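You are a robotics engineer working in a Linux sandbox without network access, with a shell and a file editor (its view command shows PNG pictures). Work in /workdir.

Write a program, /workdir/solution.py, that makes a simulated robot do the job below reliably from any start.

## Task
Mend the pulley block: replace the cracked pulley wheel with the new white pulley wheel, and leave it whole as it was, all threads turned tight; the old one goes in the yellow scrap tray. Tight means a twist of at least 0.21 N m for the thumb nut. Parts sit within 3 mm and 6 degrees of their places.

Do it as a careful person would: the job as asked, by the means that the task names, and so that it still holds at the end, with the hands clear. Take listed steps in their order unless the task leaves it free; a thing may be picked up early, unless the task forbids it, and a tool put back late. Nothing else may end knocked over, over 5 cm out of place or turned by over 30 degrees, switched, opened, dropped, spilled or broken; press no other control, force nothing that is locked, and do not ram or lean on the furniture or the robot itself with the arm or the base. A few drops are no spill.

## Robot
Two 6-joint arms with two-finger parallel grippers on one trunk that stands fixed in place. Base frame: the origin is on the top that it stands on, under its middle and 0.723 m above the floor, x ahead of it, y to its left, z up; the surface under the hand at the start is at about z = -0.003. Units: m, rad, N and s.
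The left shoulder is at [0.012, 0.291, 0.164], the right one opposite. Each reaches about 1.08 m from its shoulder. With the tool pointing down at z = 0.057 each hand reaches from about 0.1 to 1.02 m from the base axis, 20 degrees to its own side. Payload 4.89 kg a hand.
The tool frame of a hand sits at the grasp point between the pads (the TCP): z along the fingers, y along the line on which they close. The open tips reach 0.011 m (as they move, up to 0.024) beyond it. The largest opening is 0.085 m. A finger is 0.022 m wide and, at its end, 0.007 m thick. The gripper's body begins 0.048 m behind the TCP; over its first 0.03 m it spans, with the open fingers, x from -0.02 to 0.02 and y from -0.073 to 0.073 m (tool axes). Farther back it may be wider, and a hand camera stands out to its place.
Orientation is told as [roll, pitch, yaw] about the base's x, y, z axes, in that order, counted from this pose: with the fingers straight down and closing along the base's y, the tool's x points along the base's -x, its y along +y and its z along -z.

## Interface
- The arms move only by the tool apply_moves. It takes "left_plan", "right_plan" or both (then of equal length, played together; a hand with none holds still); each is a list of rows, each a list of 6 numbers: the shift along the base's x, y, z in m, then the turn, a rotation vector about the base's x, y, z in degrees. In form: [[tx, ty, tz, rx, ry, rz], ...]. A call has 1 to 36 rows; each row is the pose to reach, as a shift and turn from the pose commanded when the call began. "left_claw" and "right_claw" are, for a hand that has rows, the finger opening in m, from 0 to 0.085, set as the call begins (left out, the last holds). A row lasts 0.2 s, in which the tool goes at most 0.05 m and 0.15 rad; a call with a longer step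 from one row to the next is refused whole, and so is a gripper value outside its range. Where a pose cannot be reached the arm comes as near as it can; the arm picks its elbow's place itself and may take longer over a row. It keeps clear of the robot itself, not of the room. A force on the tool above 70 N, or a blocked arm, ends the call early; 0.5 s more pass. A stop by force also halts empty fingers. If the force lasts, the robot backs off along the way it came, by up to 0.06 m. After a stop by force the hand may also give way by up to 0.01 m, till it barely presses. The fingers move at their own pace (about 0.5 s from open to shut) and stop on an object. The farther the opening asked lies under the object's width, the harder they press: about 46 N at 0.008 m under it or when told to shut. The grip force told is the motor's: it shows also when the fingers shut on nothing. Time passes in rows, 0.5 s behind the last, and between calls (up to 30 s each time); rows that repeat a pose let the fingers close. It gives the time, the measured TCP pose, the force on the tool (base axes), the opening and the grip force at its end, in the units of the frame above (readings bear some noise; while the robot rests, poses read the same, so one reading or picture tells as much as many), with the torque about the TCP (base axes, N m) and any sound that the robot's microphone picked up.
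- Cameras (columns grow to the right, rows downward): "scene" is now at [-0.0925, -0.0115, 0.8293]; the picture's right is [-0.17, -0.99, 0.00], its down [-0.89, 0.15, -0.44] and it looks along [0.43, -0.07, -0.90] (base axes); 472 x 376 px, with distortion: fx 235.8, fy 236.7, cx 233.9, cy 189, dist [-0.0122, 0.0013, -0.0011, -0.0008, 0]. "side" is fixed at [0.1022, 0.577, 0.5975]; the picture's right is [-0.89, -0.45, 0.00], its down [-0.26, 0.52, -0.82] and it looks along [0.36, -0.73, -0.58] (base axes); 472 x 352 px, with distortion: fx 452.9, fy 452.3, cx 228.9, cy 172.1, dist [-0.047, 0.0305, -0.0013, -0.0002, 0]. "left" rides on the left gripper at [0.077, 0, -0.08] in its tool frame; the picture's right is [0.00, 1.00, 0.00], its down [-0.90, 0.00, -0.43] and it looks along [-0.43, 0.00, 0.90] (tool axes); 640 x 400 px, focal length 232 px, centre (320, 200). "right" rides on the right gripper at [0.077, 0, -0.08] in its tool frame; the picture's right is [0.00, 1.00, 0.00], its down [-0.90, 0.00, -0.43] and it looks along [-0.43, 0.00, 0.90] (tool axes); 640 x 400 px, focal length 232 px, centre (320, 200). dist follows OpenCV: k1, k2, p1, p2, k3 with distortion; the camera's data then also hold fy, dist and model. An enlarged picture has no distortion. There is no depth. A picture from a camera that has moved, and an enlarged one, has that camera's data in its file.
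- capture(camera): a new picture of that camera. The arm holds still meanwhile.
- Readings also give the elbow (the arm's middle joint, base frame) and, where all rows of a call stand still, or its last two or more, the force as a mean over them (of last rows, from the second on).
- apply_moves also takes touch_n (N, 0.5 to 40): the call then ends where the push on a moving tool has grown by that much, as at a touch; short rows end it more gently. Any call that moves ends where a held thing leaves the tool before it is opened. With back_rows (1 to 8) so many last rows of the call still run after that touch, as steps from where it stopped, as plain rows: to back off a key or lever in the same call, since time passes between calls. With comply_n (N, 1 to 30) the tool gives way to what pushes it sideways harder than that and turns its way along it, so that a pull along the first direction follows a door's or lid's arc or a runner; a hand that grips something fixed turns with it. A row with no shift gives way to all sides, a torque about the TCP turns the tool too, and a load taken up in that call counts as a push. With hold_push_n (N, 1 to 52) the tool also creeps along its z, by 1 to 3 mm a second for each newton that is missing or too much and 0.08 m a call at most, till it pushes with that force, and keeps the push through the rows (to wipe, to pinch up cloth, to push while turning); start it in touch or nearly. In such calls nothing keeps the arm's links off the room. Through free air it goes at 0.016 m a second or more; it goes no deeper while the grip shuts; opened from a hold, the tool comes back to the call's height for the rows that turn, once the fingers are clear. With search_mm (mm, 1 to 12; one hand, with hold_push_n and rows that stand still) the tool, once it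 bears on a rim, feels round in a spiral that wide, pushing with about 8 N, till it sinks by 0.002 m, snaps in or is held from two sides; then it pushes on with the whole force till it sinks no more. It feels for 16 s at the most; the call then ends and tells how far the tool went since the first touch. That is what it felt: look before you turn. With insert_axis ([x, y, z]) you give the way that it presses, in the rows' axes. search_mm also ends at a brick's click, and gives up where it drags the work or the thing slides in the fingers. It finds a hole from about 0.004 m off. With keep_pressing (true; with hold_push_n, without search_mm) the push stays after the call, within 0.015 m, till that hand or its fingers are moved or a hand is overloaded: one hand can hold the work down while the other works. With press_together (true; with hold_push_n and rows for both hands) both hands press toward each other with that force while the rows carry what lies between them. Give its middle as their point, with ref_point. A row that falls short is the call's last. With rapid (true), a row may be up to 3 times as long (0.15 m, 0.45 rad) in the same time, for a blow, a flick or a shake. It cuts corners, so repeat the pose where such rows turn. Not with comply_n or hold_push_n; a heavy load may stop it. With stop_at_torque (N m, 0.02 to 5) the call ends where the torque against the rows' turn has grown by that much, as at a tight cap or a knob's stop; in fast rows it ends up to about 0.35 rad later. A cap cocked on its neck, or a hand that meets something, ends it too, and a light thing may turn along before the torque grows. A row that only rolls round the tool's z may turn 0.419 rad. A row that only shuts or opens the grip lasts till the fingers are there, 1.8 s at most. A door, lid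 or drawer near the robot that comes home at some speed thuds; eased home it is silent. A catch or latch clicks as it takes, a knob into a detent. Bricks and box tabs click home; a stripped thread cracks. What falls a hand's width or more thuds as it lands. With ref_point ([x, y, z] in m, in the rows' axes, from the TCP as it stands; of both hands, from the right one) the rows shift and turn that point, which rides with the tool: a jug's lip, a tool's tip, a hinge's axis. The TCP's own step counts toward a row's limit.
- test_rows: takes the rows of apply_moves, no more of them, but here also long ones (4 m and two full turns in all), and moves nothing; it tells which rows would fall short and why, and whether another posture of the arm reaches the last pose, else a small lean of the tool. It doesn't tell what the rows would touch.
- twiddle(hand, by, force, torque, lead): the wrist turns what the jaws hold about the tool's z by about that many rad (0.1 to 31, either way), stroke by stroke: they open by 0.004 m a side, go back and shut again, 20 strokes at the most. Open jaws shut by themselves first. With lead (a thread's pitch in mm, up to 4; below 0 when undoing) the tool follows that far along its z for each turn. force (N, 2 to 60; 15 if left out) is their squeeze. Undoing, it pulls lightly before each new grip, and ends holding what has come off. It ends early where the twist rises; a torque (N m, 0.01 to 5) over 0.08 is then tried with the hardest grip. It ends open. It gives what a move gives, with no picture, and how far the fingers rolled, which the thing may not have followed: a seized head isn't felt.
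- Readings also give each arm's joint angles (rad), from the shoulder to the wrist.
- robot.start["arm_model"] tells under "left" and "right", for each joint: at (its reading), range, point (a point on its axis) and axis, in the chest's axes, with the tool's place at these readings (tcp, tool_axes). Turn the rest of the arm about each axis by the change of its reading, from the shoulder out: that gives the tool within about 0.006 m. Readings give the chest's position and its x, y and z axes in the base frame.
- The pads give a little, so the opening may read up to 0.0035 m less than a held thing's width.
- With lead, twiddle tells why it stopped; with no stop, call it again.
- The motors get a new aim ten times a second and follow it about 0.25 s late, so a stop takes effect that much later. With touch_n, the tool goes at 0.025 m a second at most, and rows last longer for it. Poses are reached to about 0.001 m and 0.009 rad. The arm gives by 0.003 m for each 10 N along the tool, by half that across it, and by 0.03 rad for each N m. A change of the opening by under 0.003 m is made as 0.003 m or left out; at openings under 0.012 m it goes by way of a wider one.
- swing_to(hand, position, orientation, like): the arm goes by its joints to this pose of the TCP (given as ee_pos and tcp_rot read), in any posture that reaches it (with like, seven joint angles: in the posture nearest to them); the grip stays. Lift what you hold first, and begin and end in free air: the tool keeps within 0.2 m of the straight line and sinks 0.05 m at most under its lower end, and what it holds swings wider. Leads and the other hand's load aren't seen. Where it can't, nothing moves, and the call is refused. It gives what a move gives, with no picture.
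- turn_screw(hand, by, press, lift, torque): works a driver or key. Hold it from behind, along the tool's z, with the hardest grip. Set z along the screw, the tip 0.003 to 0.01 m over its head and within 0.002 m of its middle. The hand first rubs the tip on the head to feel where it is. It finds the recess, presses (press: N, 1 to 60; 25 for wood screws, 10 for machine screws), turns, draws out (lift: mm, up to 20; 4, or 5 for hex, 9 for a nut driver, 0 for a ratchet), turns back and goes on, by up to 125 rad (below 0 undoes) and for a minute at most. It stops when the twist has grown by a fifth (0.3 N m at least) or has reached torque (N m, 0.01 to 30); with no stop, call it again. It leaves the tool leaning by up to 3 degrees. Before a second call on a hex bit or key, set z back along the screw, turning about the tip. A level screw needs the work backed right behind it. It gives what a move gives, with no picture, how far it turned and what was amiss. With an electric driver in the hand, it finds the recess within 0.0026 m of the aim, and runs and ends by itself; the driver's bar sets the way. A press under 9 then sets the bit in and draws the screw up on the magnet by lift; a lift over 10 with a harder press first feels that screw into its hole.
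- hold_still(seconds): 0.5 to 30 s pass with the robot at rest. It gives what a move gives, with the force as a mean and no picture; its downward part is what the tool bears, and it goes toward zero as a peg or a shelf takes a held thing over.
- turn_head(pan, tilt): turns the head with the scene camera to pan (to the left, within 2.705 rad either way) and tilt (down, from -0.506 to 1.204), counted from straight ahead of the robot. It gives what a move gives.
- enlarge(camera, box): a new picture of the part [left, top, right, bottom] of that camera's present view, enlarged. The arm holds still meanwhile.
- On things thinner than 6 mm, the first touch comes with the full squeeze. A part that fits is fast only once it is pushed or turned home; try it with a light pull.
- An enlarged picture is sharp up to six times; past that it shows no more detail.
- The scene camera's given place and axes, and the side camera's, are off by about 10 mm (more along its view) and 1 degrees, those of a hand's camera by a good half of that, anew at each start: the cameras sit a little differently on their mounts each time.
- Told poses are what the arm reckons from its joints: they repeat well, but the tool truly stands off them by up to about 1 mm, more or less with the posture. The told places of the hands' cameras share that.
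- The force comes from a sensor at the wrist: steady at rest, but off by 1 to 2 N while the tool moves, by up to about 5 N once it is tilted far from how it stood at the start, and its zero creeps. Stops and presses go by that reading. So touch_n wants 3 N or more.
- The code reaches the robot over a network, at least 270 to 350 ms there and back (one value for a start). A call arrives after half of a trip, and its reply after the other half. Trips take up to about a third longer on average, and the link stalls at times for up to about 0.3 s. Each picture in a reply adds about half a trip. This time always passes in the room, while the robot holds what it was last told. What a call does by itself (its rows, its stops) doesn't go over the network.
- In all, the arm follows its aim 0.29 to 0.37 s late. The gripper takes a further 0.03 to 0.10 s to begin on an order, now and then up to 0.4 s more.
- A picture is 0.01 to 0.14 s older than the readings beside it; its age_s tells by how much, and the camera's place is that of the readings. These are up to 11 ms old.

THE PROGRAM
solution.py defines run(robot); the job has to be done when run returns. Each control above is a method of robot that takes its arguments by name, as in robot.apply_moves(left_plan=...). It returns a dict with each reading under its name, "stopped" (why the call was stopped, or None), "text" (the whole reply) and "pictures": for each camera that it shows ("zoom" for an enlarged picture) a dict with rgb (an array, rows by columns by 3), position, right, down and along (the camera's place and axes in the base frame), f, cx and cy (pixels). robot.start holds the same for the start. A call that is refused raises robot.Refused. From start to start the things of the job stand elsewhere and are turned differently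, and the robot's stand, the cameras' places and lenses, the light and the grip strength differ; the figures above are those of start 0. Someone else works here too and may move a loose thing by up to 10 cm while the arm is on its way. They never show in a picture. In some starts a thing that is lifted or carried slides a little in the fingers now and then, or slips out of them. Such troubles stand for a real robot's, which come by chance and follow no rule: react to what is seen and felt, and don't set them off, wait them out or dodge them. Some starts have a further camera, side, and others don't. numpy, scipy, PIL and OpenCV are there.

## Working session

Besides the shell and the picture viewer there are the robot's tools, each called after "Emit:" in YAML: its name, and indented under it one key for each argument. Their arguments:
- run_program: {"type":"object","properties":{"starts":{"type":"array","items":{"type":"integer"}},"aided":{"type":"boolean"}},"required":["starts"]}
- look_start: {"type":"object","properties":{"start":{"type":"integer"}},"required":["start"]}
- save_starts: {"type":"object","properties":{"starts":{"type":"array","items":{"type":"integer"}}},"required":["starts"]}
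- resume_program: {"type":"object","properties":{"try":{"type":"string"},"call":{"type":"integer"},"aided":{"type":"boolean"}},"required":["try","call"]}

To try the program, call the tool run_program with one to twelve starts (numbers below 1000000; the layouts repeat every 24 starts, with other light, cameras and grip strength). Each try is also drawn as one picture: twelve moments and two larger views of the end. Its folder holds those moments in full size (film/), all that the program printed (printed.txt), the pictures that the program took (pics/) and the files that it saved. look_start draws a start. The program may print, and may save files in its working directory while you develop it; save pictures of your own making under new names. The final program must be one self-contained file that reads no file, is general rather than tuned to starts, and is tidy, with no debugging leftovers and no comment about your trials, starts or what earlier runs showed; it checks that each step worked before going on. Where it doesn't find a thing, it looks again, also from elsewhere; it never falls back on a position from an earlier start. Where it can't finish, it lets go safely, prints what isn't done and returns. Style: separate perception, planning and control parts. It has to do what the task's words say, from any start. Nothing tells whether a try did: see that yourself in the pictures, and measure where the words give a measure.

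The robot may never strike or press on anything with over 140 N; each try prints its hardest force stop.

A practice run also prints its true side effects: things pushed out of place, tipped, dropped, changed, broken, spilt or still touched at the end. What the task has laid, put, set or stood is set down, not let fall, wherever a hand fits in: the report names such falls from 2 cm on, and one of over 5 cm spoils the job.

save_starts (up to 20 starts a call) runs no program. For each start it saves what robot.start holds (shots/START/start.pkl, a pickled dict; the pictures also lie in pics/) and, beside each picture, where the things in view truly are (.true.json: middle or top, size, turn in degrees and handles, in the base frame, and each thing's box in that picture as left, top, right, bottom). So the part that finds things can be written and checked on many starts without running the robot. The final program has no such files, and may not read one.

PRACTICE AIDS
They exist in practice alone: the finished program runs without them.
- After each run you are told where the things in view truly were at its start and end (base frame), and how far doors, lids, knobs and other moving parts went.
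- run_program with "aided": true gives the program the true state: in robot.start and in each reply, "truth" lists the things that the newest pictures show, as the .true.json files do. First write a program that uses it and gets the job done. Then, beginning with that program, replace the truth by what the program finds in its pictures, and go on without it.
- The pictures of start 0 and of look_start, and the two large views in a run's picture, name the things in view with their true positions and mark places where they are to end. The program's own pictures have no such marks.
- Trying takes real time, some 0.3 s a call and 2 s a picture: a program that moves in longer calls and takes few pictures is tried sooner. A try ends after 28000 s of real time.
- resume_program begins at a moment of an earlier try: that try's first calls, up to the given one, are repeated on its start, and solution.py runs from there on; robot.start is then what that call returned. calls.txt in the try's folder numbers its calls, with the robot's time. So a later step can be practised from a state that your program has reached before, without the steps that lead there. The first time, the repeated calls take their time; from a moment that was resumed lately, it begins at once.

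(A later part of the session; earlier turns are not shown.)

Emit:
run_program:
  starts: [19,28,29,31,34,36,39,40]
  aided: true

```text
start 19: the program ran to its end; ended at 916 s after 493 calls; force stops 0; side effects: none; picture: runs/017_start19/film.png
truly, at the start (base frame, m): pulley wheel middle [0.382, -0.076, 0.009], turned -110.0 degrees; pulley wheel middle [0.288, -0.072, 0.034], turned -88.0 degrees; pulley cover middle [0.288, -0.072, 0.051], turned -88.0 degrees; distance sleeve middle [0.285, -0.01, 0.025], turned -88.0 degrees; thumb nut middle [0.285, -0.01, 0.064], turned -88.0 degrees; thumb nut middle [0.29, -0.134, 0.064], turned -88.0 degrees; cracked pulley wheel middle [0.288, -0.072, 0.014], turned -88.0 degrees; yellow scrap tray top [0.412, 0.068, 0.003], turned -88.0 degrees; orange sock middle [0.537, -0.388, 0.009], its own corners (two of the hem, then the upper outer ends) [[0.456, -0.432, 0.0], [0.553, -0.413, 0.016], [0.534, -0.399, -0.004], [0.544, -0.344, -0.005]], the middle of its top edge [0.541, -0.336, 0.02], 38% lying open; sock tray middle [0.521, -0.388, 0.003], turned -88.0 degrees; pulley block leaflet middle [0.627, -0.058, 0.123], turned -88.0 degrees; scrap tray middle [0.412, 0.068, 0.012], turned -88.0 degrees; face cloth middle [0.402, 0.278, 0.014], its own corners [[0.426, 0.227, 0.018], [0.369, 0.273, -0.007], [0.392, 0.214, -0.004], [0.508, 0.293, -0.007]], 24% lying open; orange sock middle [0.299, -0.425, 0.019], its own corners (two of the hem, then the upper outer ends) [[0.27, -0.477, 0.0], [0.331, -0.387, -0.002], [0.294, -0.368, -0.004], [0.349, -0.39, 0.004]], the middle of its top edge [0.327, -0.458, 0.022], 28% lying open; pulley block board middle [0.358, -0.069, -0.002],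 turned -88.0 degrees; napkin middle [0.545, 0.277, 0.007], its own corners [[0.581, 0.249, -0.005], [0.486, 0.232, -0.009], [0.48, 0.318, 0.034], [0.587, 0.275, -0.009]], 25% lying open
truly, at the end (base frame, m): pulley wheel middle [0.288, -0.073, 0.014], turned -110.0 degrees; pulley wheel middle [0.288, -0.073, 0.034], turned -93.0 degrees; pulley cover middle [0.289, -0.072, 0.051], turned -88.0 degrees; distance sleeve middle [0.286, -0.01, 0.025], turned -88.0 degrees; distance sleeve middle [0.29, -0.134, 0.025], turned -88.0 degrees; thumb nut middle [0.286, -0.011, 0.064], turned 98.0 degrees; thumb nut middle [0.29, -0.134, 0.064], turned 170.0 degrees; cracked pulley wheel middle [0.413, 0.067, 0.013], turned -87.0 degrees; yellow scrap tray top [0.412, 0.068, 0.003], turned -88.0 degrees; orange sock middle [0.537, -0.388, 0.009], its own corners (two of the hem, then the upper outer ends) [[0.456, -0.432, 0.0], [0.553, -0.413, 0.016], [0.534, -0.399, -0.004], [0.544, -0.344, -0.005]], the middle of its top edge [0.541, -0.336, 0.02], 38% lying open; pulley plate middle [0.288, -0.073, 0.035], turned -88.0 degrees; sock tray middle [0.521, -0.388, 0.003], turned -88.0 degrees; pulley block board middle [0.358, -0.069, -0.002], turned -88.0 degrees; orange sock middle [0.299, -0.425, 0.019], its own corners (two of the hem, then the upper outer ends) [[0.27, -0.477, 0.0], [0.331, -0.387, -0.002], [0.294, -0.368, -0.004], [0.349, -0.39, 0.004]], the middle of its top edge [0.327, -0.458, 0.022], 28% lying open; scrap tray middle [0.412, 0.068, 0.012], turned -88.0 degrees; linen tray middle [0.302, -0.422, 0.003], turned -88.0 degrees
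Trying again: the right thumb nut is not in the fingers.
The left thumb nut is tightened to 0.31 N m.
Trying again: the right thumb nut is not in the fingers.
The right thumb nut is tightened to 0.33 N m.
The pulley block is mended.
sim 916.1 real 1029

start 28: the program ran to its end; ended at 1114 s after 581 calls; force stops 0; side effects: none; picture: runs/017_start28/film.png
truly, at the start (base frame, m): pulley wheel middle [0.233, -0.046, 0.017], turned 53.0 degrees; pulley wheel middle [0.319, -0.026, 0.042], turned -88.0 degrees; pulley cover middle [0.319, -0.026, 0.059], turned -88.0 degrees; distance sleeve middle [0.316, 0.036, 0.033], turned -88.0 degrees; thumb nut middle [0.316, 0.036, 0.072], turned -88.0 degrees; thumb nut middle [0.321, -0.087, 0.072], turned -88.0 degrees; cracked pulley wheel middle [0.319, -0.026, 0.022], turned -88.0 degrees; yellow scrap tray top [0.443, 0.114, 0.011], turned -88.0 degrees; scrap tray middle [0.443, 0.114, 0.019], turned -88.0 degrees; pulley block leaflet middle [0.658, -0.012, 0.131], turned -88.0 degrees; orange sock middle [0.568, -0.342, 0.017], its own corners (two of the hem, then the upper outer ends) [[0.486, -0.386, 0.008], [0.583, -0.367, 0.024], [0.565, -0.353, 0.003], [0.575, -0.298, 0.003]], the middle of its top edge [0.572, -0.29, 0.028], 38% lying open; sock tray middle [0.551, -0.342, 0.01], turned -88.0 degrees; napkin middle [0.577, 0.323, 0.015], its own corners [[0.612, 0.295, 0.003], [0.517, 0.278, -0.002], [0.512, 0.364, 0.042], [0.619, 0.321, -0.002]], 25% lying open; face cloth middle [0.434, 0.324, 0.022], its own corners [[0.458, 0.273, 0.026], [0.401, 0.319, 0.001], [0.424, 0.261, 0.004], [0.54, 0.339, 0.0]], 24% lying open; pulley block board middle [0.389, -0.023, 0.005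], turned -88.0 degrees; orange sock middle [0.33, -0.379, 0.026], its own corners (two of the hem, then the upper outer ends) [[0.3, -0.43, 0.008], [0.362, -0.34, 0.006], [0.324, -0.321, 0.004], [0.379, -0.343, 0.012]], the middle of its top edge [0.357, -0.411, 0.03], 28% lying open
truly, at the end (base frame, m): pulley wheel middle [0.318, -0.025, 0.022], turned 112.0 degrees; pulley wheel middle [0.318, -0.025, 0.042], turned -44.0 degrees; pulley cover middle [0.318, -0.026, 0.059], turned -88.0 degrees; distance sleeve middle [0.317, 0.037, 0.033], turned -88.0 degrees; distance sleeve middle [0.32, -0.087, 0.033], turned -88.0 degrees; thumb nut middle [0.317, 0.037, 0.072], turned -82.0 degrees; thumb nut middle [0.32, -0.087, 0.072], turned -65.0 degrees; cracked pulley wheel middle [0.443, 0.114, 0.021], turned -82.0 degrees; yellow scrap tray top [0.443, 0.115, 0.011], turned -88.0 degrees; orange sock middle [0.33, -0.379, 0.026], its own corners (two of the hem, then the upper outer ends) [[0.3, -0.43, 0.008], [0.362, -0.34, 0.006], [0.324, -0.321, 0.004], [0.379, -0.343, 0.012]], the middle of its top edge [0.357, -0.411, 0.03], 28% lying open; pulley plate middle [0.319, -0.025, 0.042], turned -88.0 degrees; orange sock middle [0.568, -0.342, 0.017], its own corners (two of the hem, then the upper outer ends) [[0.486, -0.386, 0.008], [0.583, -0.367, 0.024], [0.565, -0.353, 0.003], [0.575, -0.298, 0.003]], the middle of its top edge [0.572, -0.29, 0.028], 38% lying open; sock tray middle [0.551, -0.342, 0.01], turned -88.0 degrees; pulley block board middle [0.389, -0.022, 0.005], turned -88.0 degrees; linen tray middle [0.333, -0.375, 0.01], turned -88.0 degrees; scrap tray middle [0.443, 0.115, 0.019], turned -88.0 degrees
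Trying again: the left thumb nut is not in the fingers.
Trying again: the left thumb nut does not lie flat.
Trying again: the right thumb nut is not in the fingers.
Trying again: the wheel is not in the fingers.
Trying again: the wheel did not come up.
The left thumb nut is tightened to 0.31 N m.
Trying again: the right thumb nut is not in the fingers.
The right thumb nut is tightened to 0.32 N m.
The pulley block is mended.
sim 1113.6 real 1235

start 29: the program ran to its end; ended at 450 s after 355 calls; force stops 0; side effects: none; picture: runs/017_start29/film.png
truly, at the start (base frame, m): pulley wheel middle [0.178, -0.303, 0.01], turned -131.0 degrees; pulley wheel middle [0.253, -0.12, 0.035], turned -90.0 degrees; pulley cover middle [0.253, -0.12, 0.052], turned -90.0 degrees; thumb nut middle [0.253, -0.058, 0.066], turned -90.0 degrees; thumb nut middle [0.253, -0.182, 0.066], turned -90.0 degrees; cracked pulley wheel middle [0.253, -0.12, 0.015], turned -90.0 degrees; yellow scrap tray top [0.382, 0.016, 0.004], turned -90.0 degrees; pulley block leaflet middle [0.593, -0.118, 0.124], turned -90.0 degrees; scrap tray middle [0.382, 0.016, 0.013], turned -90.0 degrees; pulley block board middle [0.323, -0.12, -0.001], turned -90.0 degrees; pulley plate middle [0.253, -0.12, 0.036], turned -90.0 degrees; orange sock middle [0.491, -0.445, 0.01], its own corners (two of the hem, then the upper outer ends) [[0.408, -0.486, 0.001], [0.506, -0.47, 0.017], [0.488, -0.456, -0.003], [0.5, -0.401, -0.003]], the middle of its top edge [0.497, -0.393, 0.021], 38% lying open; sock tray middle [0.475, -0.444, 0.004], turned -90.0 degrees; napkin middle [0.523, 0.219, 0.008], its own corners [[0.557, 0.191, -0.003], [0.462, 0.176, -0.008], [0.459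, 0.263, 0.035], [0.565, 0.216, -0.008]], 25% lying open; face cloth middle [0.38, 0.225, 0.015], its own corners [[0.402, 0.173, 0.02], [0.347, 0.222, -0.006], [0.368, 0.162, -0.003], [0.486, 0.237, -0.006]], 24% lying open; orange sock middle [0.252, -0.473, 0.02], its own corners (two of the hem, then the upper outer ends) [[0.221, -0.524, 0.001], [0.285, -0.436, -0.001], [0.249, -0.416, -0.003], [0.302, -0.44, 0.006]], the middle of its top edge [0.279, -0.507, 0.023], 28% lying open
truly, at the end (base frame, m): pulley wheel middle [0.178, -0.303, 0.01], turned -131.0 degrees; pulley wheel middle [0.253, -0.12, 0.035], turned -89.0 degrees; pulley cover middle [0.253, -0.12, 0.052], turned -89.0 degrees; distance sleeve middle [0.253, -0.058, 0.026], turned -89.0 degrees; thumb nut middle [0.285, -0.086, 0.014], turned -18.0 degrees; thumb nut middle [0.254, -0.182, 0.066], turned -89.0 degrees; cracked pulley wheel middle [0.253, -0.12, 0.015], turned -89.0 degrees; yellow scrap tray top [0.382, 0.016, 0.004], turned -90.0 degrees; pulley plate middle [0.253, -0.12, 0.036], turned -89.0 degrees; pulley block board middle [0.323, -0.12, -0.001], turned -90.0 degrees; scrap tray middle [0.382, 0.016, 0.013], turned -90.0 degrees; orange sock middle [0.491, -0.445, 0.01], its own corners (two of the hem, then the upper outer ends) [[0.408, -0.486, 0.001], [0.506, -0.47, 0.017], [0.488, -0.456, -0.003], [0.5, -0.401, -0.003]], the middle of its top edge [0.497, -0.393, 0.021], 38% lying open; sock tray middle [0.475, -0.444, 0.004], turned -90.0 degrees; pulley block leaflet middle [0.593, -0.118, 0.124], turned -90.0 degrees; orange sock middle [0.252, -0.473, 0.02], its own corners (two of the hem, then the upper outer ends) [[0.221, -0.524, 0.001], [0.285, -0.436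, -0.001], [0.249, -0.416, -0.003], [0.302, -0.44, 0.006]], the middle of its top edge [0.279, -0.507, 0.023], 28% lying open; tea towel middle [0.223, 0.215, 0.01], its own corners [[0.244, 0.262, 0.024], [0.186, 0.239, -0.008], [0.12, 0.149, 0.008], [0.29, 0.132, -0.008]], 22% lying open
Trying again: the left thumb nut is not in the fingers.
Trying again: the hand found no way to the left thumb nut.
Trying again: the hand found no way to the left thumb nut.
Trying again: the hand found no way to the left thumb nut.
Trying again: the hand found no way to the left thumb nut.
Trying again: the hand found no way to the left thumb nut.
Trying again: the hand found no way to the left thumb nut.
Trying again: the hand found no way to the left thumb nut.
Trying again: the hand found no way to the left thumb nut.
Trying again: the hand found no way to the left thumb nut.
Trying again: the hand found no way to the left thumb nut.
Trying again: the hand found no way to the left thumb nut.
Trying again: the hand found no way to the left thumb nut.
Trying again: the hand found no way to the left thumb nut.
Trying again: the hand found no way to the left thumb nut.
Stopped, because the hand found no way to the left thumb nut. Not done: take the block apart, scrap the cracked wheel, fit the wheels, fit the cover, tighten the thumb nuts, check the scrap tray.
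sim 449.4 real 368

start 31: the program ran to its end; ended at 1124 s after 566 calls; force stops 0; side effects: none; picture: runs/017_start31/film.png
truly, at the start (base frame, m): pulley wheel middle [0.2, -0.085, 0.015], turned 9.0 degrees; pulley wheel middle [0.28, -0.094, 0.04], turned -92.0 degrees; pulley cover middle [0.28, -0.094, 0.057], turned -92.0 degrees; distance sleeve middle [0.282, -0.032, 0.031], turned -92.0 degrees; thumb nut middle [0.282, -0.032, 0.07], turned -92.0 degrees; thumb nut middle [0.278, -0.156, 0.07], turned -92.0 degrees; cracked pulley wheel middle [0.28, -0.094, 0.02], turned -92.0 degrees; yellow scrap tray top [0.414, 0.036, 0.009], turned -92.0 degrees; pulley block leaflet middle [0.619, -0.106, 0.129], turned -92.0 degrees; orange sock middle [0.505, -0.428, 0.015], its own corners (two of the hem, then the upper outer ends) [[0.42, -0.466, 0.006], [0.518, -0.454, 0.022], [0.501, -0.439, 0.001], [0.515, -0.385, 0.001]], the middle of its top edge [0.512, -0.376, 0.026], 38% lying open; napkin middle [0.563, 0.234, 0.013], its own corners [[0.596, 0.204, 0.001], [0.5, 0.194, -0.004], [0.501, 0.28, 0.04], [0.605, 0.23, -0.004]], 25% lying open; scrap tray middle [0.414, 0.036, 0.017], turned -92.0 degrees; sock tray middle [0.488, -0.426, 0.008], turned -92.0 degrees; face cloth middle [0.421, 0.246, 0.02], its own corners [[0.441, 0.193, 0.024], [0.387, 0.244, -0.001], [0.406, 0.184, 0.002], [0.527, 0.253, -0.002]], 24% lying open; pulley block board middle [0.35, -0.096, 0.003], turned -92.0 degrees; orange sock middle [0.265, -0.447, 0.024], its own corners (two of the hem, then the upper outer ends) [[0.231, -0.496, 0.006], [0.299, -0.411, 0.004], [0.263, -0.389, 0.002], [0.316, -0.415, 0.01]], the middle of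 its top edge [0.29, -0.482, 0.028], 28% lying open
truly, at the end (base frame, m): pulley wheel middle [0.279, -0.094, 0.02], turned 83.0 degrees; pulley wheel middle [0.279, -0.094, 0.04], turned -76.0 degrees; pulley cover middle [0.279, -0.094, 0.057], turned -92.0 degrees; distance sleeve middle [0.281, -0.032, 0.031], turned -92.0 degrees; distance sleeve middle [0.276, -0.156, 0.031], turned -92.0 degrees; thumb nut middle [0.282, -0.032, 0.07], turned 10.0 degrees; thumb nut middle [0.276, -0.156, 0.07], turned 145.0 degrees; cracked pulley wheel middle [0.413, 0.036, 0.019], turned -91.0 degrees; yellow scrap tray top [0.414, 0.036, 0.009], turned -92.0 degrees; orange sock middle [0.505, -0.428, 0.015], its own corners (two of the hem, then the upper outer ends) [[0.42, -0.466, 0.006], [0.518, -0.454, 0.022], [0.501, -0.439, 0.001], [0.515, -0.385, 0.001]], the middle of its top edge [0.512, -0.376, 0.026], 38% lying open; sock tray middle [0.488, -0.426, 0.008], turned -92.0 degrees; pulley plate middle [0.279, -0.094, 0.04], turned -93.0 degrees; pulley block board middle [0.349, -0.096, 0.003], turned -92.0 degrees; orange sock middle [0.265, -0.447, 0.024], its own corners (two of the hem, then the upper outer ends) [[0.231, -0.496, 0.006], [0.299, -0.411, 0.004], [0.263, -0.389, 0.002], [0.316, -0.415, 0.01]], the middle of its top edge [0.29, -0.482, 0.028], 28% lying open; scrap tray middle [0.414, 0.036, 0.017], turned -92.0 degrees; linen tray middle [0.268, -0.444, 0.008], turned -92.0 degrees
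Trying again: the left thumb nut is not in the fingers.
Trying again: the right thumb nut is not in the fingers.
Trying again: the wheel has moved.
The left thumb nut is tightened to 0.34 N m.
Trying again: the right thumb nut is not in the fingers.
The right thumb nut is tightened to 0.33 N m.
The pulley block is mended.
sim 1124.0 real 1285

start 34: the program ran to its end; ended at 1102 s after 578 calls; force stops 0; side effects: none; picture: runs/017_start34/film.png
truly, at the start (base frame, m): pulley wheel middle [0.27, -0.211, 0.013], turned -66.0 degrees; pulley wheel middle [0.313, -0.06, 0.038], turned -90.0 degrees; pulley cover middle [0.313, -0.06, 0.055], turned -90.0 degrees; distance sleeve middle [0.313, 0.002, 0.029], turned -90.0 degrees; distance sleeve middle [0.313, -0.122, 0.029], turned -90.0 degrees; thumb nut middle [0.313, 0.002, 0.068], turned -90.0 degrees; thumb nut middle [0.313, -0.122, 0.068], turned -90.0 degrees; cracked pulley wheel middle [0.313, -0.06, 0.018], turned -90.0 degrees; yellow scrap tray top [0.443, 0.075, 0.007], turned -90.0 degrees; orange sock middle [0.55, -0.386, 0.013], its own corners (two of the hem, then the upper outer ends) [[0.467, -0.426, 0.004], [0.565, -0.411, 0.02], [0.547, -0.397, 0.0], [0.559, -0.342, -0.001]], the middle of its top edge [0.556, -0.334, 0.024], 38% lying open; pulley block leaflet middle [0.653, -0.06, 0.127], turned -90.0 degrees; sock tray middle [0.534, -0.385, 0.007], turned -90.0 degrees; scrap tray middle [0.443, 0.075, 0.016], turned -90.0 degrees; orange sock middle [0.311, -0.414, 0.023], its own corners (two of the hem, then the upper outer ends) [[0.279, -0.464, 0.004], [0.344, -0.377, 0.002], [0.308, -0.356, 0.0], [0.362, -0.38, 0.008]], the middle of its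 top edge [0.338, -0.447, 0.026], 28% lying open; pulley block board middle [0.383, -0.06, 0.002], turned -90.0 degrees; linen tray middle [0.314, -0.41, 0.007], turned -90.0 degrees
truly, at the end (base frame, m): pulley wheel middle [0.313, -0.061, 0.018], turned -69.0 degrees; pulley wheel middle [0.313, -0.061, 0.038], turned -45.0 degrees; pulley cover middle [0.313, -0.061, 0.055], turned -90.0 degrees; distance sleeve middle [0.314, 0.001, 0.029], turned -90.0 degrees; distance sleeve middle [0.312, -0.123, 0.029], turned -90.0 degrees; thumb nut middle [0.313, 0.001, 0.068], turned -28.0 degrees; thumb nut middle [0.313, -0.123, 0.068], turned 81.0 degrees; cracked pulley wheel middle [0.442, 0.074, 0.017], turned -90.0 degrees; yellow scrap tray top [0.443, 0.075, 0.007], turned -90.0 degrees; orange sock middle [0.55, -0.386, 0.013], its own corners (two of the hem, then the upper outer ends) [[0.467, -0.426, 0.004], [0.565, -0.411, 0.02], [0.547, -0.397, 0.0], [0.559, -0.342, -0.001]], the middle of its top edge [0.556, -0.334, 0.024], 38% lying open; pulley plate middle [0.313, -0.061, 0.039], turned -90.0 degrees; sock tray middle [0.534, -0.385, 0.007], turned -90.0 degrees; orange sock middle [0.311, -0.414, 0.023], its own corners (two of the hem, then the upper outer ends) [[0.279, -0.464, 0.004], [0.344, -0.377, 0.002], [0.308, -0.356, 0.0], [0.362, -0.38, 0.008]], the middle of its top edge [0.338, -0.447, 0.026], 28% lying open; pulley block board middle [0.383, -0.06, 0.002], turned -90.0 degrees; linen tray middle [0.314, -0.41, 0.007], turned -90.0 degrees; scrap tray middle [0.443, 0.075, 0.016], turned -90.0 degrees
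Trying again: the right thumb nut is not in the fingers.
Trying again: the cover is not in the fingers.
Trying again: the new wheel is not in the fingers.
Trying again: the left thumb nut is not in the fingers.
The left thumb nut is tightened to 0.33 N m.
Trying again: the right thumb nut is not in the fingers.
The right thumb nut is tightened to 0.32 N m.
The pulley block is mended.
sim 1101.9 real 1197

start 36: the program ran to its end; ended at 1135 s after 623 calls; force stops 0; side effects: none; picture: runs/017_start36/film.png
truly, at the start (base frame, m): pulley wheel middle [0.243, -0.12, 0.013], turned -116.0 degrees; pulley wheel middle [0.303, 0.043, 0.038], turned -90.0 degrees; pulley cover middle [0.303, 0.043, 0.055], turned -90.0 degrees; distance sleeve middle [0.303, 0.105, 0.029], turned -90.0 degrees; thumb nut middle [0.303, 0.105, 0.068], turned -90.0 degrees; thumb nut middle [0.303, -0.019, 0.068], turned -90.0 degrees; cracked pulley wheel middle [0.303, 0.043, 0.018], turned -90.0 degrees; yellow scrap tray top [0.433, 0.178, 0.007], turned -90.0 degrees; pulley block leaflet middle [0.642, 0.043, 0.127], turned -90.0 degrees; orange sock middle [0.538, -0.283, 0.013], its own corners (two of the hem, then the upper outer ends) [[0.455, -0.323, 0.004], [0.553, -0.309, 0.02], [0.535, -0.294, 0.0], [0.547, -0.239, -0.001]], the middle of its top edge [0.544, -0.231, 0.024], 38% lying open; napkin middle [0.576, 0.381, 0.011], its own corners [[0.61, 0.352, -0.001], [0.514, 0.338, -0.005], [0.512, 0.424, 0.038], [0.617, 0.377, -0.005]], 25% lying open; sock tray middle [0.522, -0.282, 0.007], turned -90.0 degrees; face cloth middle [0.433, 0.388, 0.018], its own corners [[0.454, 0.336, 0.022], [0.399, 0.385, -0.003], [0.42, 0.325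, 0.0], [0.539, 0.398, -0.003]], 24% lying open; pulley block board middle [0.373, 0.043, 0.002], turned -90.0 degrees; orange sock middle [0.299, -0.31, 0.023], its own corners (two of the hem, then the upper outer ends) [[0.267, -0.36, 0.004], [0.332, -0.273, 0.002], [0.296, -0.252, 0.0], [0.35, -0.276, 0.008]], the middle of its top edge [0.325, -0.344, 0.026], 28% lying open; linen tray middle [0.302, -0.307, 0.007], turned -90.0 degrees
truly, at the end (base frame, m): pulley wheel middle [0.303, 0.043, 0.018], turned -115.0 degrees; pulley wheel middle [0.303, 0.044, 0.038], turned -45.0 degrees; pulley cover middle [0.303, 0.043, 0.055], turned 89.0 degrees; distance sleeve middle [0.303, 0.106, 0.029], turned -91.0 degrees; distance sleeve middle [0.302, -0.019, 0.029], turned -91.0 degrees; thumb nut middle [0.304, 0.105, 0.068], turned -128.0 degrees; thumb nut middle [0.302, -0.019, 0.068], turned 81.0 degrees; cracked pulley wheel middle [0.434, 0.177, 0.017], turned -90.0 degrees; yellow scrap tray top [0.433, 0.178, 0.007], turned -90.0 degrees; pulley plate middle [0.303, 0.043, 0.039], turned -91.0 degrees; pulley block board middle [0.373, 0.043, 0.002], turned -90.0 degrees; orange sock middle [0.538, -0.283, 0.013], its own corners (two of the hem, then the upper outer ends) [[0.455, -0.323, 0.004], [0.553, -0.309, 0.02], [0.535, -0.294, 0.0], [0.547, -0.239, -0.001]], the middle of its top edge [0.544, -0.231, 0.024], 38% lying open; sock tray middle [0.522, -0.282, 0.007], turned -90.0 degrees; orange sock middle [0.299, -0.31, 0.023], its own corners (two of the hem, then the upper outer ends) [[0.267, -0.36, 0.004], [0.332, -0.273, 0.002], [0.296, -0.252, 0.0], [0.35, -0.276, 0.008]], the middle of its top edge [0.325, -0.344, 0.026], 28% lying open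; scrap tray middle [0.433, 0.178, 0.016], turned -90.0 degrees; linen tray middle [0.302, -0.307, 0.007], turned -90.0 degrees
Trying again: the left thumb nut is not in the fingers.
Trying again: the right thumb nut is not in the fingers.
Trying again: the right thumb nut has moved.
Trying again: the cover is not in the fingers.
Trying again: the left thumb nut is not in the fingers.
Trying again: the left thumb nut sits askew in the fingers.
Trying again: the left thumb nut does not lie flat.
Trying again: the left thumb nut sits askew in the fingers.
The left thumb nut is tightened to 0.32 N m.
The right thumb nut is tightened to 0.31 N m.
The pulley block is mended.
sim 1135.2 real 1265

start 39: the program ran to its end; ended at 1180 s after 599 calls; force stops 0; side effects: none; picture: runs/017_start39/film.png
truly, at the start (base frame, m): pulley wheel middle [0.23, -0.103, 0.019], turned 60.0 degrees; pulley wheel middle [0.325, -0.047, 0.044], turned -86.0 degrees; pulley cover middle [0.325, -0.047, 0.061], turned -86.0 degrees; distance sleeve middle [0.321, 0.015, 0.035], turned -86.0 degrees; distance sleeve middle [0.329, -0.109, 0.035], turned -86.0 degrees; thumb nut middle [0.321, 0.015, 0.074], turned -86.0 degrees; thumb nut middle [0.329, -0.109, 0.074], turned -86.0 degrees; cracked pulley wheel middle [0.325, -0.047, 0.024], turned -86.0 degrees; yellow scrap tray top [0.446, 0.096, 0.013], turned -86.0 degrees; pulley block leaflet middle [0.664, -0.026, 0.133], turned -86.0 degrees; orange sock middle [0.582, -0.358, 0.019], its own corners (two of the hem, then the upper outer ends) [[0.501, -0.403, 0.01], [0.598, -0.382, 0.026], [0.579, -0.369, 0.006], [0.588, -0.313, 0.005]], the middle of its top edge [0.584, -0.306, 0.03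], 38% lying open; napkin middle [0.575, 0.307, 0.017], its own corners [[0.611, 0.281, 0.005], [0.516, 0.261, 0.001], [0.509, 0.347, 0.044], [0.617, 0.307, 0.001]], 25% lying open; sock tray middle [0.565, -0.358, 0.013], turned -86.0 degrees; scrap tray middle [0.446, 0.096, 0.022], turned -86.0 degrees; orange sock middle [0.345, -0.4, 0.029], its own corners (two of the hem, then the upper outer ends) [[0.316, -0.452, 0.01], [0.375, -0.361, 0.008], [0.338, -0.343, 0.006], [0.393, -0.363, 0.014]], the middle of its top edge [0.373, -0.432, 0.032], 28% lying open; face cloth middle [0.432, 0.305, 0.024], its own corners [[0.457, 0.254, 0.028], [0.399, 0.3, 0.003], [0.424, 0.242, 0.006], [0.537, 0.322, 0.003]], 24% lying open
truly, at the end (base frame, m): pulley wheel middle [0.325, -0.047, 0.024], turned 134.0 degrees; pulley wheel middle [0.325, -0.047, 0.044], turned -96.0 degrees; pulley cover middle [0.325, -0.046, 0.061], turned -87.0 degrees; distance sleeve middle [0.321, 0.015, 0.035], turned -87.0 degrees; distance sleeve middle [0.328, -0.109, 0.035], turned -87.0 degrees; thumb nut middle [0.322, 0.015, 0.074], turned 61.0 degrees; thumb nut middle [0.328, -0.109, 0.074], turned 7.0 degrees; cracked pulley wheel middle [0.446, 0.095, 0.023], turned -87.0 degrees; yellow scrap tray top [0.446, 0.096, 0.013], turned -86.0 degrees; orange sock middle [0.345, -0.4, 0.029], its own corners (two of the hem, then the upper outer ends) [[0.316, -0.452, 0.01], [0.375, -0.361, 0.008], [0.338, -0.343, 0.006], [0.393, -0.363, 0.014]], the middle of its top edge [0.373, -0.432, 0.032], 28% lying open; pulley plate middle [0.325, -0.047, 0.045], turned -87.0 degrees; orange sock middle [0.582, -0.358, 0.019], its own corners (two of the hem, then the upper outer ends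) [[0.501, -0.403, 0.01], [0.598, -0.382, 0.026], [0.579, -0.369, 0.006], [0.588, -0.313, 0.005]], the middle of its top edge [0.584, -0.306, 0.03], 38% lying open; sock tray middle [0.565, -0.358, 0.013], turned -86.0 degrees; pulley block board middle [0.395, -0.043, 0.008], turned -86.0 degrees; linen tray middle [0.347, -0.397, 0.013], turned -86.0 degrees; scrap tray middle [0.446, 0.096, 0.022], turned -86.0 degrees
Trying again: the left thumb nut is not in the fingers.
Trying again: the left thumb nut has moved.
Trying again: the left thumb nut has moved.
Trying again: the left thumb nut has moved.
Trying again: the left thumb nut does not lie flat.
Trying again: the new wheel is not in the fingers.
Trying again: the wheel is not in the fingers.
Trying again: the left thumb nut is not in the fingers.
The left thumb nut is tightened to 0.31 N m.
The right thumb nut is tightened to 0.35 N m.
The pulley block is mended.
sim 1179.5 real 1251

start 40: the program ran to its end; ended at 596 s after 392 calls; force stops 0; side effects: none; picture: runs/017_start40/film.png
truly, at the start (base frame, m): pulley wheel middle [0.199, -0.064, 0.01], turned -156.0 degrees; pulley wheel middle [0.281, -0.08, 0.035], turned -89.0 degrees; pulley cover middle [0.281, -0.08, 0.052], turned -89.0 degrees; distance sleeve middle [0.279, -0.018, 0.026], turned -89.0 degrees; distance sleeve middle [0.282, -0.142, 0.026], turned -89.0 degrees; thumb nut middle [0.279, -0.018, 0.066], turned -89.0 degrees; thumb nut middle [0.282, -0.142, 0.066], turned -89.0 degrees; cracked pulley wheel middle [0.281, -0.08, 0.015], turned -89.0 degrees; yellow scrap tray top [0.407, 0.059, 0.004], turned -89.0 degrees; orange sock middle [0.526, -0.4, 0.01], its own corners (two of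 the hem, then the upper outer ends) [[0.444, -0.442, 0.001], [0.54, -0.425, 0.017], [0.523, -0.41, -0.003], [0.533, -0.355, -0.003]], the middle of its top edge [0.53, -0.347, 0.021], 38% lying open; pulley block leaflet middle [0.62, -0.071, 0.124], turned -89.0 degrees; sock tray middle [0.509, -0.399, 0.004], turned -89.0 degrees; napkin middle [0.544, 0.265, 0.008], its own corners [[0.579, 0.237, -0.003], [0.483, 0.221, -0.008], [0.479, 0.307, 0.035], [0.586, 0.263, -0.008]], 25% lying open; scrap tray middle [0.407, 0.059, 0.013], turned -89.0 degrees; face cloth middle [0.401, 0.269, 0.015], its own corners [[0.424, 0.217, 0.02], [0.367, 0.264, -0.006], [0.39, 0.205, -0.003], [0.506, 0.282, -0.006]], 24% lying open; orange sock middle [0.287, -0.433, 0.02], its own corners (two of the hem, then the upper outer ends) [[0.257, -0.484, 0.001], [0.319, -0.395, -0.001], [0.282, -0.375, -0.003], [0.337, -0.398, 0.005]], the middle of its top edge [0.314, -0.466, 0.023], 28% lying open
truly, at the end (base frame, m): pulley wheel middle [0.199, -0.064, 0.01], turned -156.0 degrees; pulley wheel middle [0.28, -0.079, 0.035], turned -88.0 degrees; pulley cover middle [0.28, -0.08, 0.052], turned -89.0 degrees; distance sleeve middle [0.279, -0.018, 0.026], turned -88.0 degrees; distance sleeve middle [0.282, -0.141, 0.026], turned -88.0 degrees; thumb nut middle [0.399, -0.077, 0.009], turned 9.0 degrees; thumb nut middle [0.328, -0.154, 0.013], turned -41.0 degrees; cracked pulley wheel middle [0.28, -0.079, 0.015], turned -88.0 degrees; yellow scrap tray top [0.407, 0.059, 0.004], turned -89.0 degrees; pulley plate middle [0.28, -0.08, 0.036], turned -88.0 degrees; pulley block board middle [0.351, -0.078, -0.001], turned -89.0 degrees; orange sock middle [0.526, -0.4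, 0.01], its own corners (two of the hem, then the upper outer ends) [[0.444, -0.442, 0.001], [0.54, -0.425, 0.017], [0.523, -0.41, -0.003], [0.533, -0.355, -0.003]], the middle of its top edge [0.53, -0.347, 0.021], 38% lying open; scrap tray middle [0.407, 0.059, 0.013], turned -89.0 degrees; pulley block leaflet middle [0.62, -0.071, 0.124], turned -89.0 degrees; sock tray middle [0.509, -0.399, 0.004], turned -89.0 degrees; orange sock middle [0.287, -0.433, 0.02], its own corners (two of the hem, then the upper outer ends) [[0.257, -0.484, 0.001], [0.319, -0.395, -0.001], [0.282, -0.375, -0.003], [0.337, -0.398, 0.005]], the middle of its top edge [0.314, -0.466, 0.023], 28% lying open
Trying again: the right thumb nut is not in the fingers.
Trying again: the right thumb nut has moved.
Trying again: the hand found no way to the right thumb nut.
Trying again: the hand found no way to the right thumb nut.
Trying again: the hand found no way to the right thumb nut.
Trying again: the hand found no way to the right thumb nut.
Trying again: the hand found no way to the right thumb nut.
Trying again: the hand found no way to the right thumb nut.
Trying again: the hand found no way to the right thumb nut.
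Trying again: the hand found no way to the right thumb nut.
Trying again: the hand found no way to the right thumb nut.
Trying again: the hand found no way to the right thumb nut.
Trying again: the hand found no way to the right thumb nut.
Trying again: the hand found no way to the right thumb nut.
Trying again: the hand found no way to the right thumb nut.
Stopped, because the hand found no way to the right thumb nut. Not done: take the block apart, scrap the cracked wheel, fit the wheels, fit the cover, tighten the thumb nuts, check the scrap tray.
sim 596.0 real 587
```

```bash
cd /workdir && wc -l src/*.py && tail -40 runs/017_start29/log.txt | cut -c1-220
```

```text
  110 src/a_head.py
  319 src/b_fit.py
  276 src/c_find.py
  223 src/d_plan.py
  203 src/e_control.py
  518 src/f_job.py
   67 src/z_dev.py
   35 src/z_fault.py
 1751 total
[317 410s]   mv  3 -0.3 0.0 0.6 [0.3, 0.2, 0.5] {'left_claw': 0.085} -> 284.5 -87.7 161.0 [-0.005, 0.003, -1.56] F [0.3, 0.1, -0.1] Mz -0.02 w 0.0851 0.0 
[318 410s] best_fit red 0.028 n3 f2 (285.2 -87.3 17.5 y0.0 t180.0) s0.83 v1.00 err 0.2 -1.3 -5.0 thumb nut tilt 180
[318 410s] SETBACK in take the hand found no way to the left thumb nut
[318 410s] STEP back_off
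[319 412s]   mv  3 0.0 0.0 0.0 [0.0, 0.0, 0.0] {} -> 284.6 -87.7 161.0 [-0.005, 0.003, -1.56] F [0.2, 0.1, -0.2] Mz -0.02 w 0.0851 0.0 
[320 413s]   mv  1 0.0 0.0 0.0 [0.0, 0.0, 0.0] {'left_claw': 0.085} -> 284.6 -87.7 161.0 [-0.005, 0.003, -1.56] F [0.2, 0.4, -0.1] Mz -0.02 w 0.0851 0.1 
[321 415s]   mv  3 0.0 0.0 0.0 [0.0, 0.0, 0.0] {} -> 284.6 -87.7 161.0 [-0.005, 0.003, -1.56] F [0.1, 0.6, 0.0] Mz -0.01 w 0.0851 0.0 
[322 416s]   mv  1 0.0 0.0 0.0 [0.0, 0.0, 0.0] {'left_claw': 0.085} -> 284.6 -87.7 161.0 [-0.005, 0.003, -1.56] F [0.3, 0.5, 0.1] Mz -0.01 w 0.0851 0.0 
[322 416s] STEP take left thumb nut
[324 418s]   mv  3 0.6 0.4 -0.5 [-0.2, -0.3, -0.1] {'left_claw': 0.085} -> 285.6 -86.4 160.9 [0.004, 0.003, -1.56] F [0.2, 0.4, -0.3] Mz -0.01 w 0.0851 0.1 
[325 418s] best_fit red 0.028 n2 f2 (285.4 -87.6 17.5 y0.0 t180.0) s0.82 v1.00 err 0.4 -1.6 -5.0 thumb nut tilt 180
[327 420s]   mv  3 -0.2 -1.2 -0.4 [-0.2, 0.2, -0.1] {'left_claw': 0.085} -> 285.5 -88.4 159.7 [-0.005, -0.005, -1.56] F [-0.1, 1.2, 0.2] Mz -0.01 w 0.0851 0.1 
[328 420s] best_fit red 0.028 n3 f2 (285.3 -87.5 17.5 y0.0 t180.0) s0.82 v1.00 err 0.3 -1.5 -5.0 thumb nut tilt 180
[330 423s]   mv  3 -0.2 0.9 0.8 [0.3, -0.3, -0.1] {'left_claw': 0.085} -> 285.6 -87.5 160.8 [0.003, 0.004, -1.561] F [0.3, 0.6, -0.1] Mz -0.01 w 0.0851 0.1 
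[331 423s] best_fit red 0.028 n3 f2 (285.2 -87.2 17.5 y0.0 t180.0) s0.82 v1.00 err 0.2 -1.2 -5.0 thumb nut tilt 180
[333 426s]   mv  3 -0.4 0.3 -0.3 [-0.2, 0.2, -0.1] {'left_claw': 0.085} -> 284.4 -86.5 160.8 [0.003, 0.004, -1.561] F [-0.1, 0.4, 0.0] Mz 0.0 w 0.0851 0.1 
[334 426s] best_fit red 0.028 n3 f2 (285.3 -87.3 17.5 y0.0 t180.0) s0.83 v1.00 err 0.3 -1.3 -5.0 thumb nut tilt 180
[334 426s] SETBACK in take the hand found no way to the left thumb nut
[334 426s] STEP back_off
[335 428s]   mv  3 0.0 0.0 0.0 [0.0, 0.0, 0.0] {} -> 284.4 -86.5 160.8 [0.003, 0.004, -1.561] F [0.1, 0.5, -0.6] Mz 0.0 w 0.0851 0.0 
[336 429s]   mv  1 0.0 0.0 0.0 [0.0, 0.0, 0.0] {'left_claw': 0.085} -> 284.4 -86.5 160.8 [0.003, 0.004, -1.561] F [0.2, 0.6, -0.1] Mz 0.0 w 0.0851 0.1 
[337 430s]   mv  3 0.0 0.0 0.0 [0.0, 0.0, 0.0] {} -> 284.4 -86.5 160.8 [0.003, 0.004, -1.561] F [0.1, 0.3, -0.3] Mz -0.01 w 0.0851 0.1 
[338 432s]   mv  1 0.0 0.0 0.0 [0.0, 0.0, 0.0] {'left_claw': 0.085} -> 284.4 -86.5 160.8 [0.003, 0.004, -1.561] F [0.3, 0.3, 0.2] Mz -0.01 w 0.0851 0.0 
[338 432s] STEP take left thumb nut
[340 434s]   mv  3 0.9 -0.8 -0.3 [-0.2, 0.2, -0.1] {'left_claw': 0.085} -> 285.5 -87.8 159.8 [-0.005, -0.005, -1.569] F [0.0, 0.7, 0.2] Mz 0.0 w 0.0851 0.1 
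[341 434s] best_fit red 0.028 n3 f2 (285.3 -87.3 17.5 y0.0 t180.0) s0.82 v1.00 err 0.3 -1.3 -5.0 thumb nut tilt 180
[343 436s]   mv  3 -0.2 0.5 0.7 [0.3, -0.3, 0.4] {'left_claw': 0.085} -> 285.5 -86.9 160.7 [0.003, -0.007, -1.56] F [0.2, 0.9, 0.0] Mz -0.02 w 0.0851 0.1 
[344 436s] best_fit red 0.028 n3 f2 (285.2 -87.3 17.5 y0.0 t180.0) s0.84 v1.00 err 0.2 -1.3 -5.0 thumb nut tilt 180
[346 439s]   mv  3 -0.3 -0.4 -0.2 [0.4, 0.2, -0.1] {'left_claw': 0.085} -> 285.5 -87.0 160.7 [0.003, 0.003, -1.56] F [0.4, 0.2, 0.1] Mz -0.02 w 0.0851 0.1 
[347 439s] best_fit red 0.028 n3 f2 (285.4 -87.4 17.5 y0.0 t180.0) s0.83 v1.00 err 0.4 -1.4 -5.0 thumb nut tilt 180
[349 441s]   mv  3 -0.1 -0.4 -0.2 [-0.2, 0.2, -0.1] {'left_claw': 0.085} -> 285.6 -87.9 160.8 [-0.005, 0.003, -1.561] F [0.4, 0.5, 0.2] Mz -0.03 w 0.0851 0.0 
[350 441s] best_fit red 0.028 n3 f2 (285.3 -87.3 17.5 y0.0 t180.0) s0.83 v1.00 err 0.3 -1.3 -5.0 thumb nut tilt 180
[350 441s] SETBACK in take the hand found no way to the left thumb nut
[350 441s] STEP withdraw
[350 441s] STEP back_off
[351 444s]   mv  3 0.0 0.0 0.0 [0.0, 0.0, 0.0] {} -> 285.6 -87.9 160.8 [-0.005, 0.003, -1.561] F [0.3, 0.7, -0.4] Mz -0.01 w 0.0851 0.1 
[352 445s]   mv  1 0.0 0.0 0.0 [0.0, 0.0, 0.0] {'left_claw': 0.085} -> 285.6 -87.9 160.8 [-0.005, 0.003, -1.561] F [0.5, 0.7, -0.2] Mz -0.02 w 0.0851 0.1 
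[353 446s]   mv  3 0.0 0.0 0.0 [0.0, 0.0, 0.0] {} -> 285.6 -87.9 160.8 [-0.005, 0.003, -1.561] F [0.3, 0.8, -0.1] Mz -0.01 w 0.0851 0.0 
[354 447s]   mv  1 0.0 0.0 0.0 [0.0, 0.0, 0.0] {'left_claw': 0.085} -> 285.6 -87.9 160.8 [-0.005, 0.003, -1.561] F [0.1, 0.6, -0.3] Mz -0.02 w 0.0851 0.0 
[355 449s]   mv  5 0.0 0.0 120.0 [0.0, 0.0, 0.0] {} -> 285.4 -87.8 279.8 [-0.005, 0.003, -1.561] F [0.3, 0.6, -0.1] Mz -0.01 w 0.0851 0.0 
```

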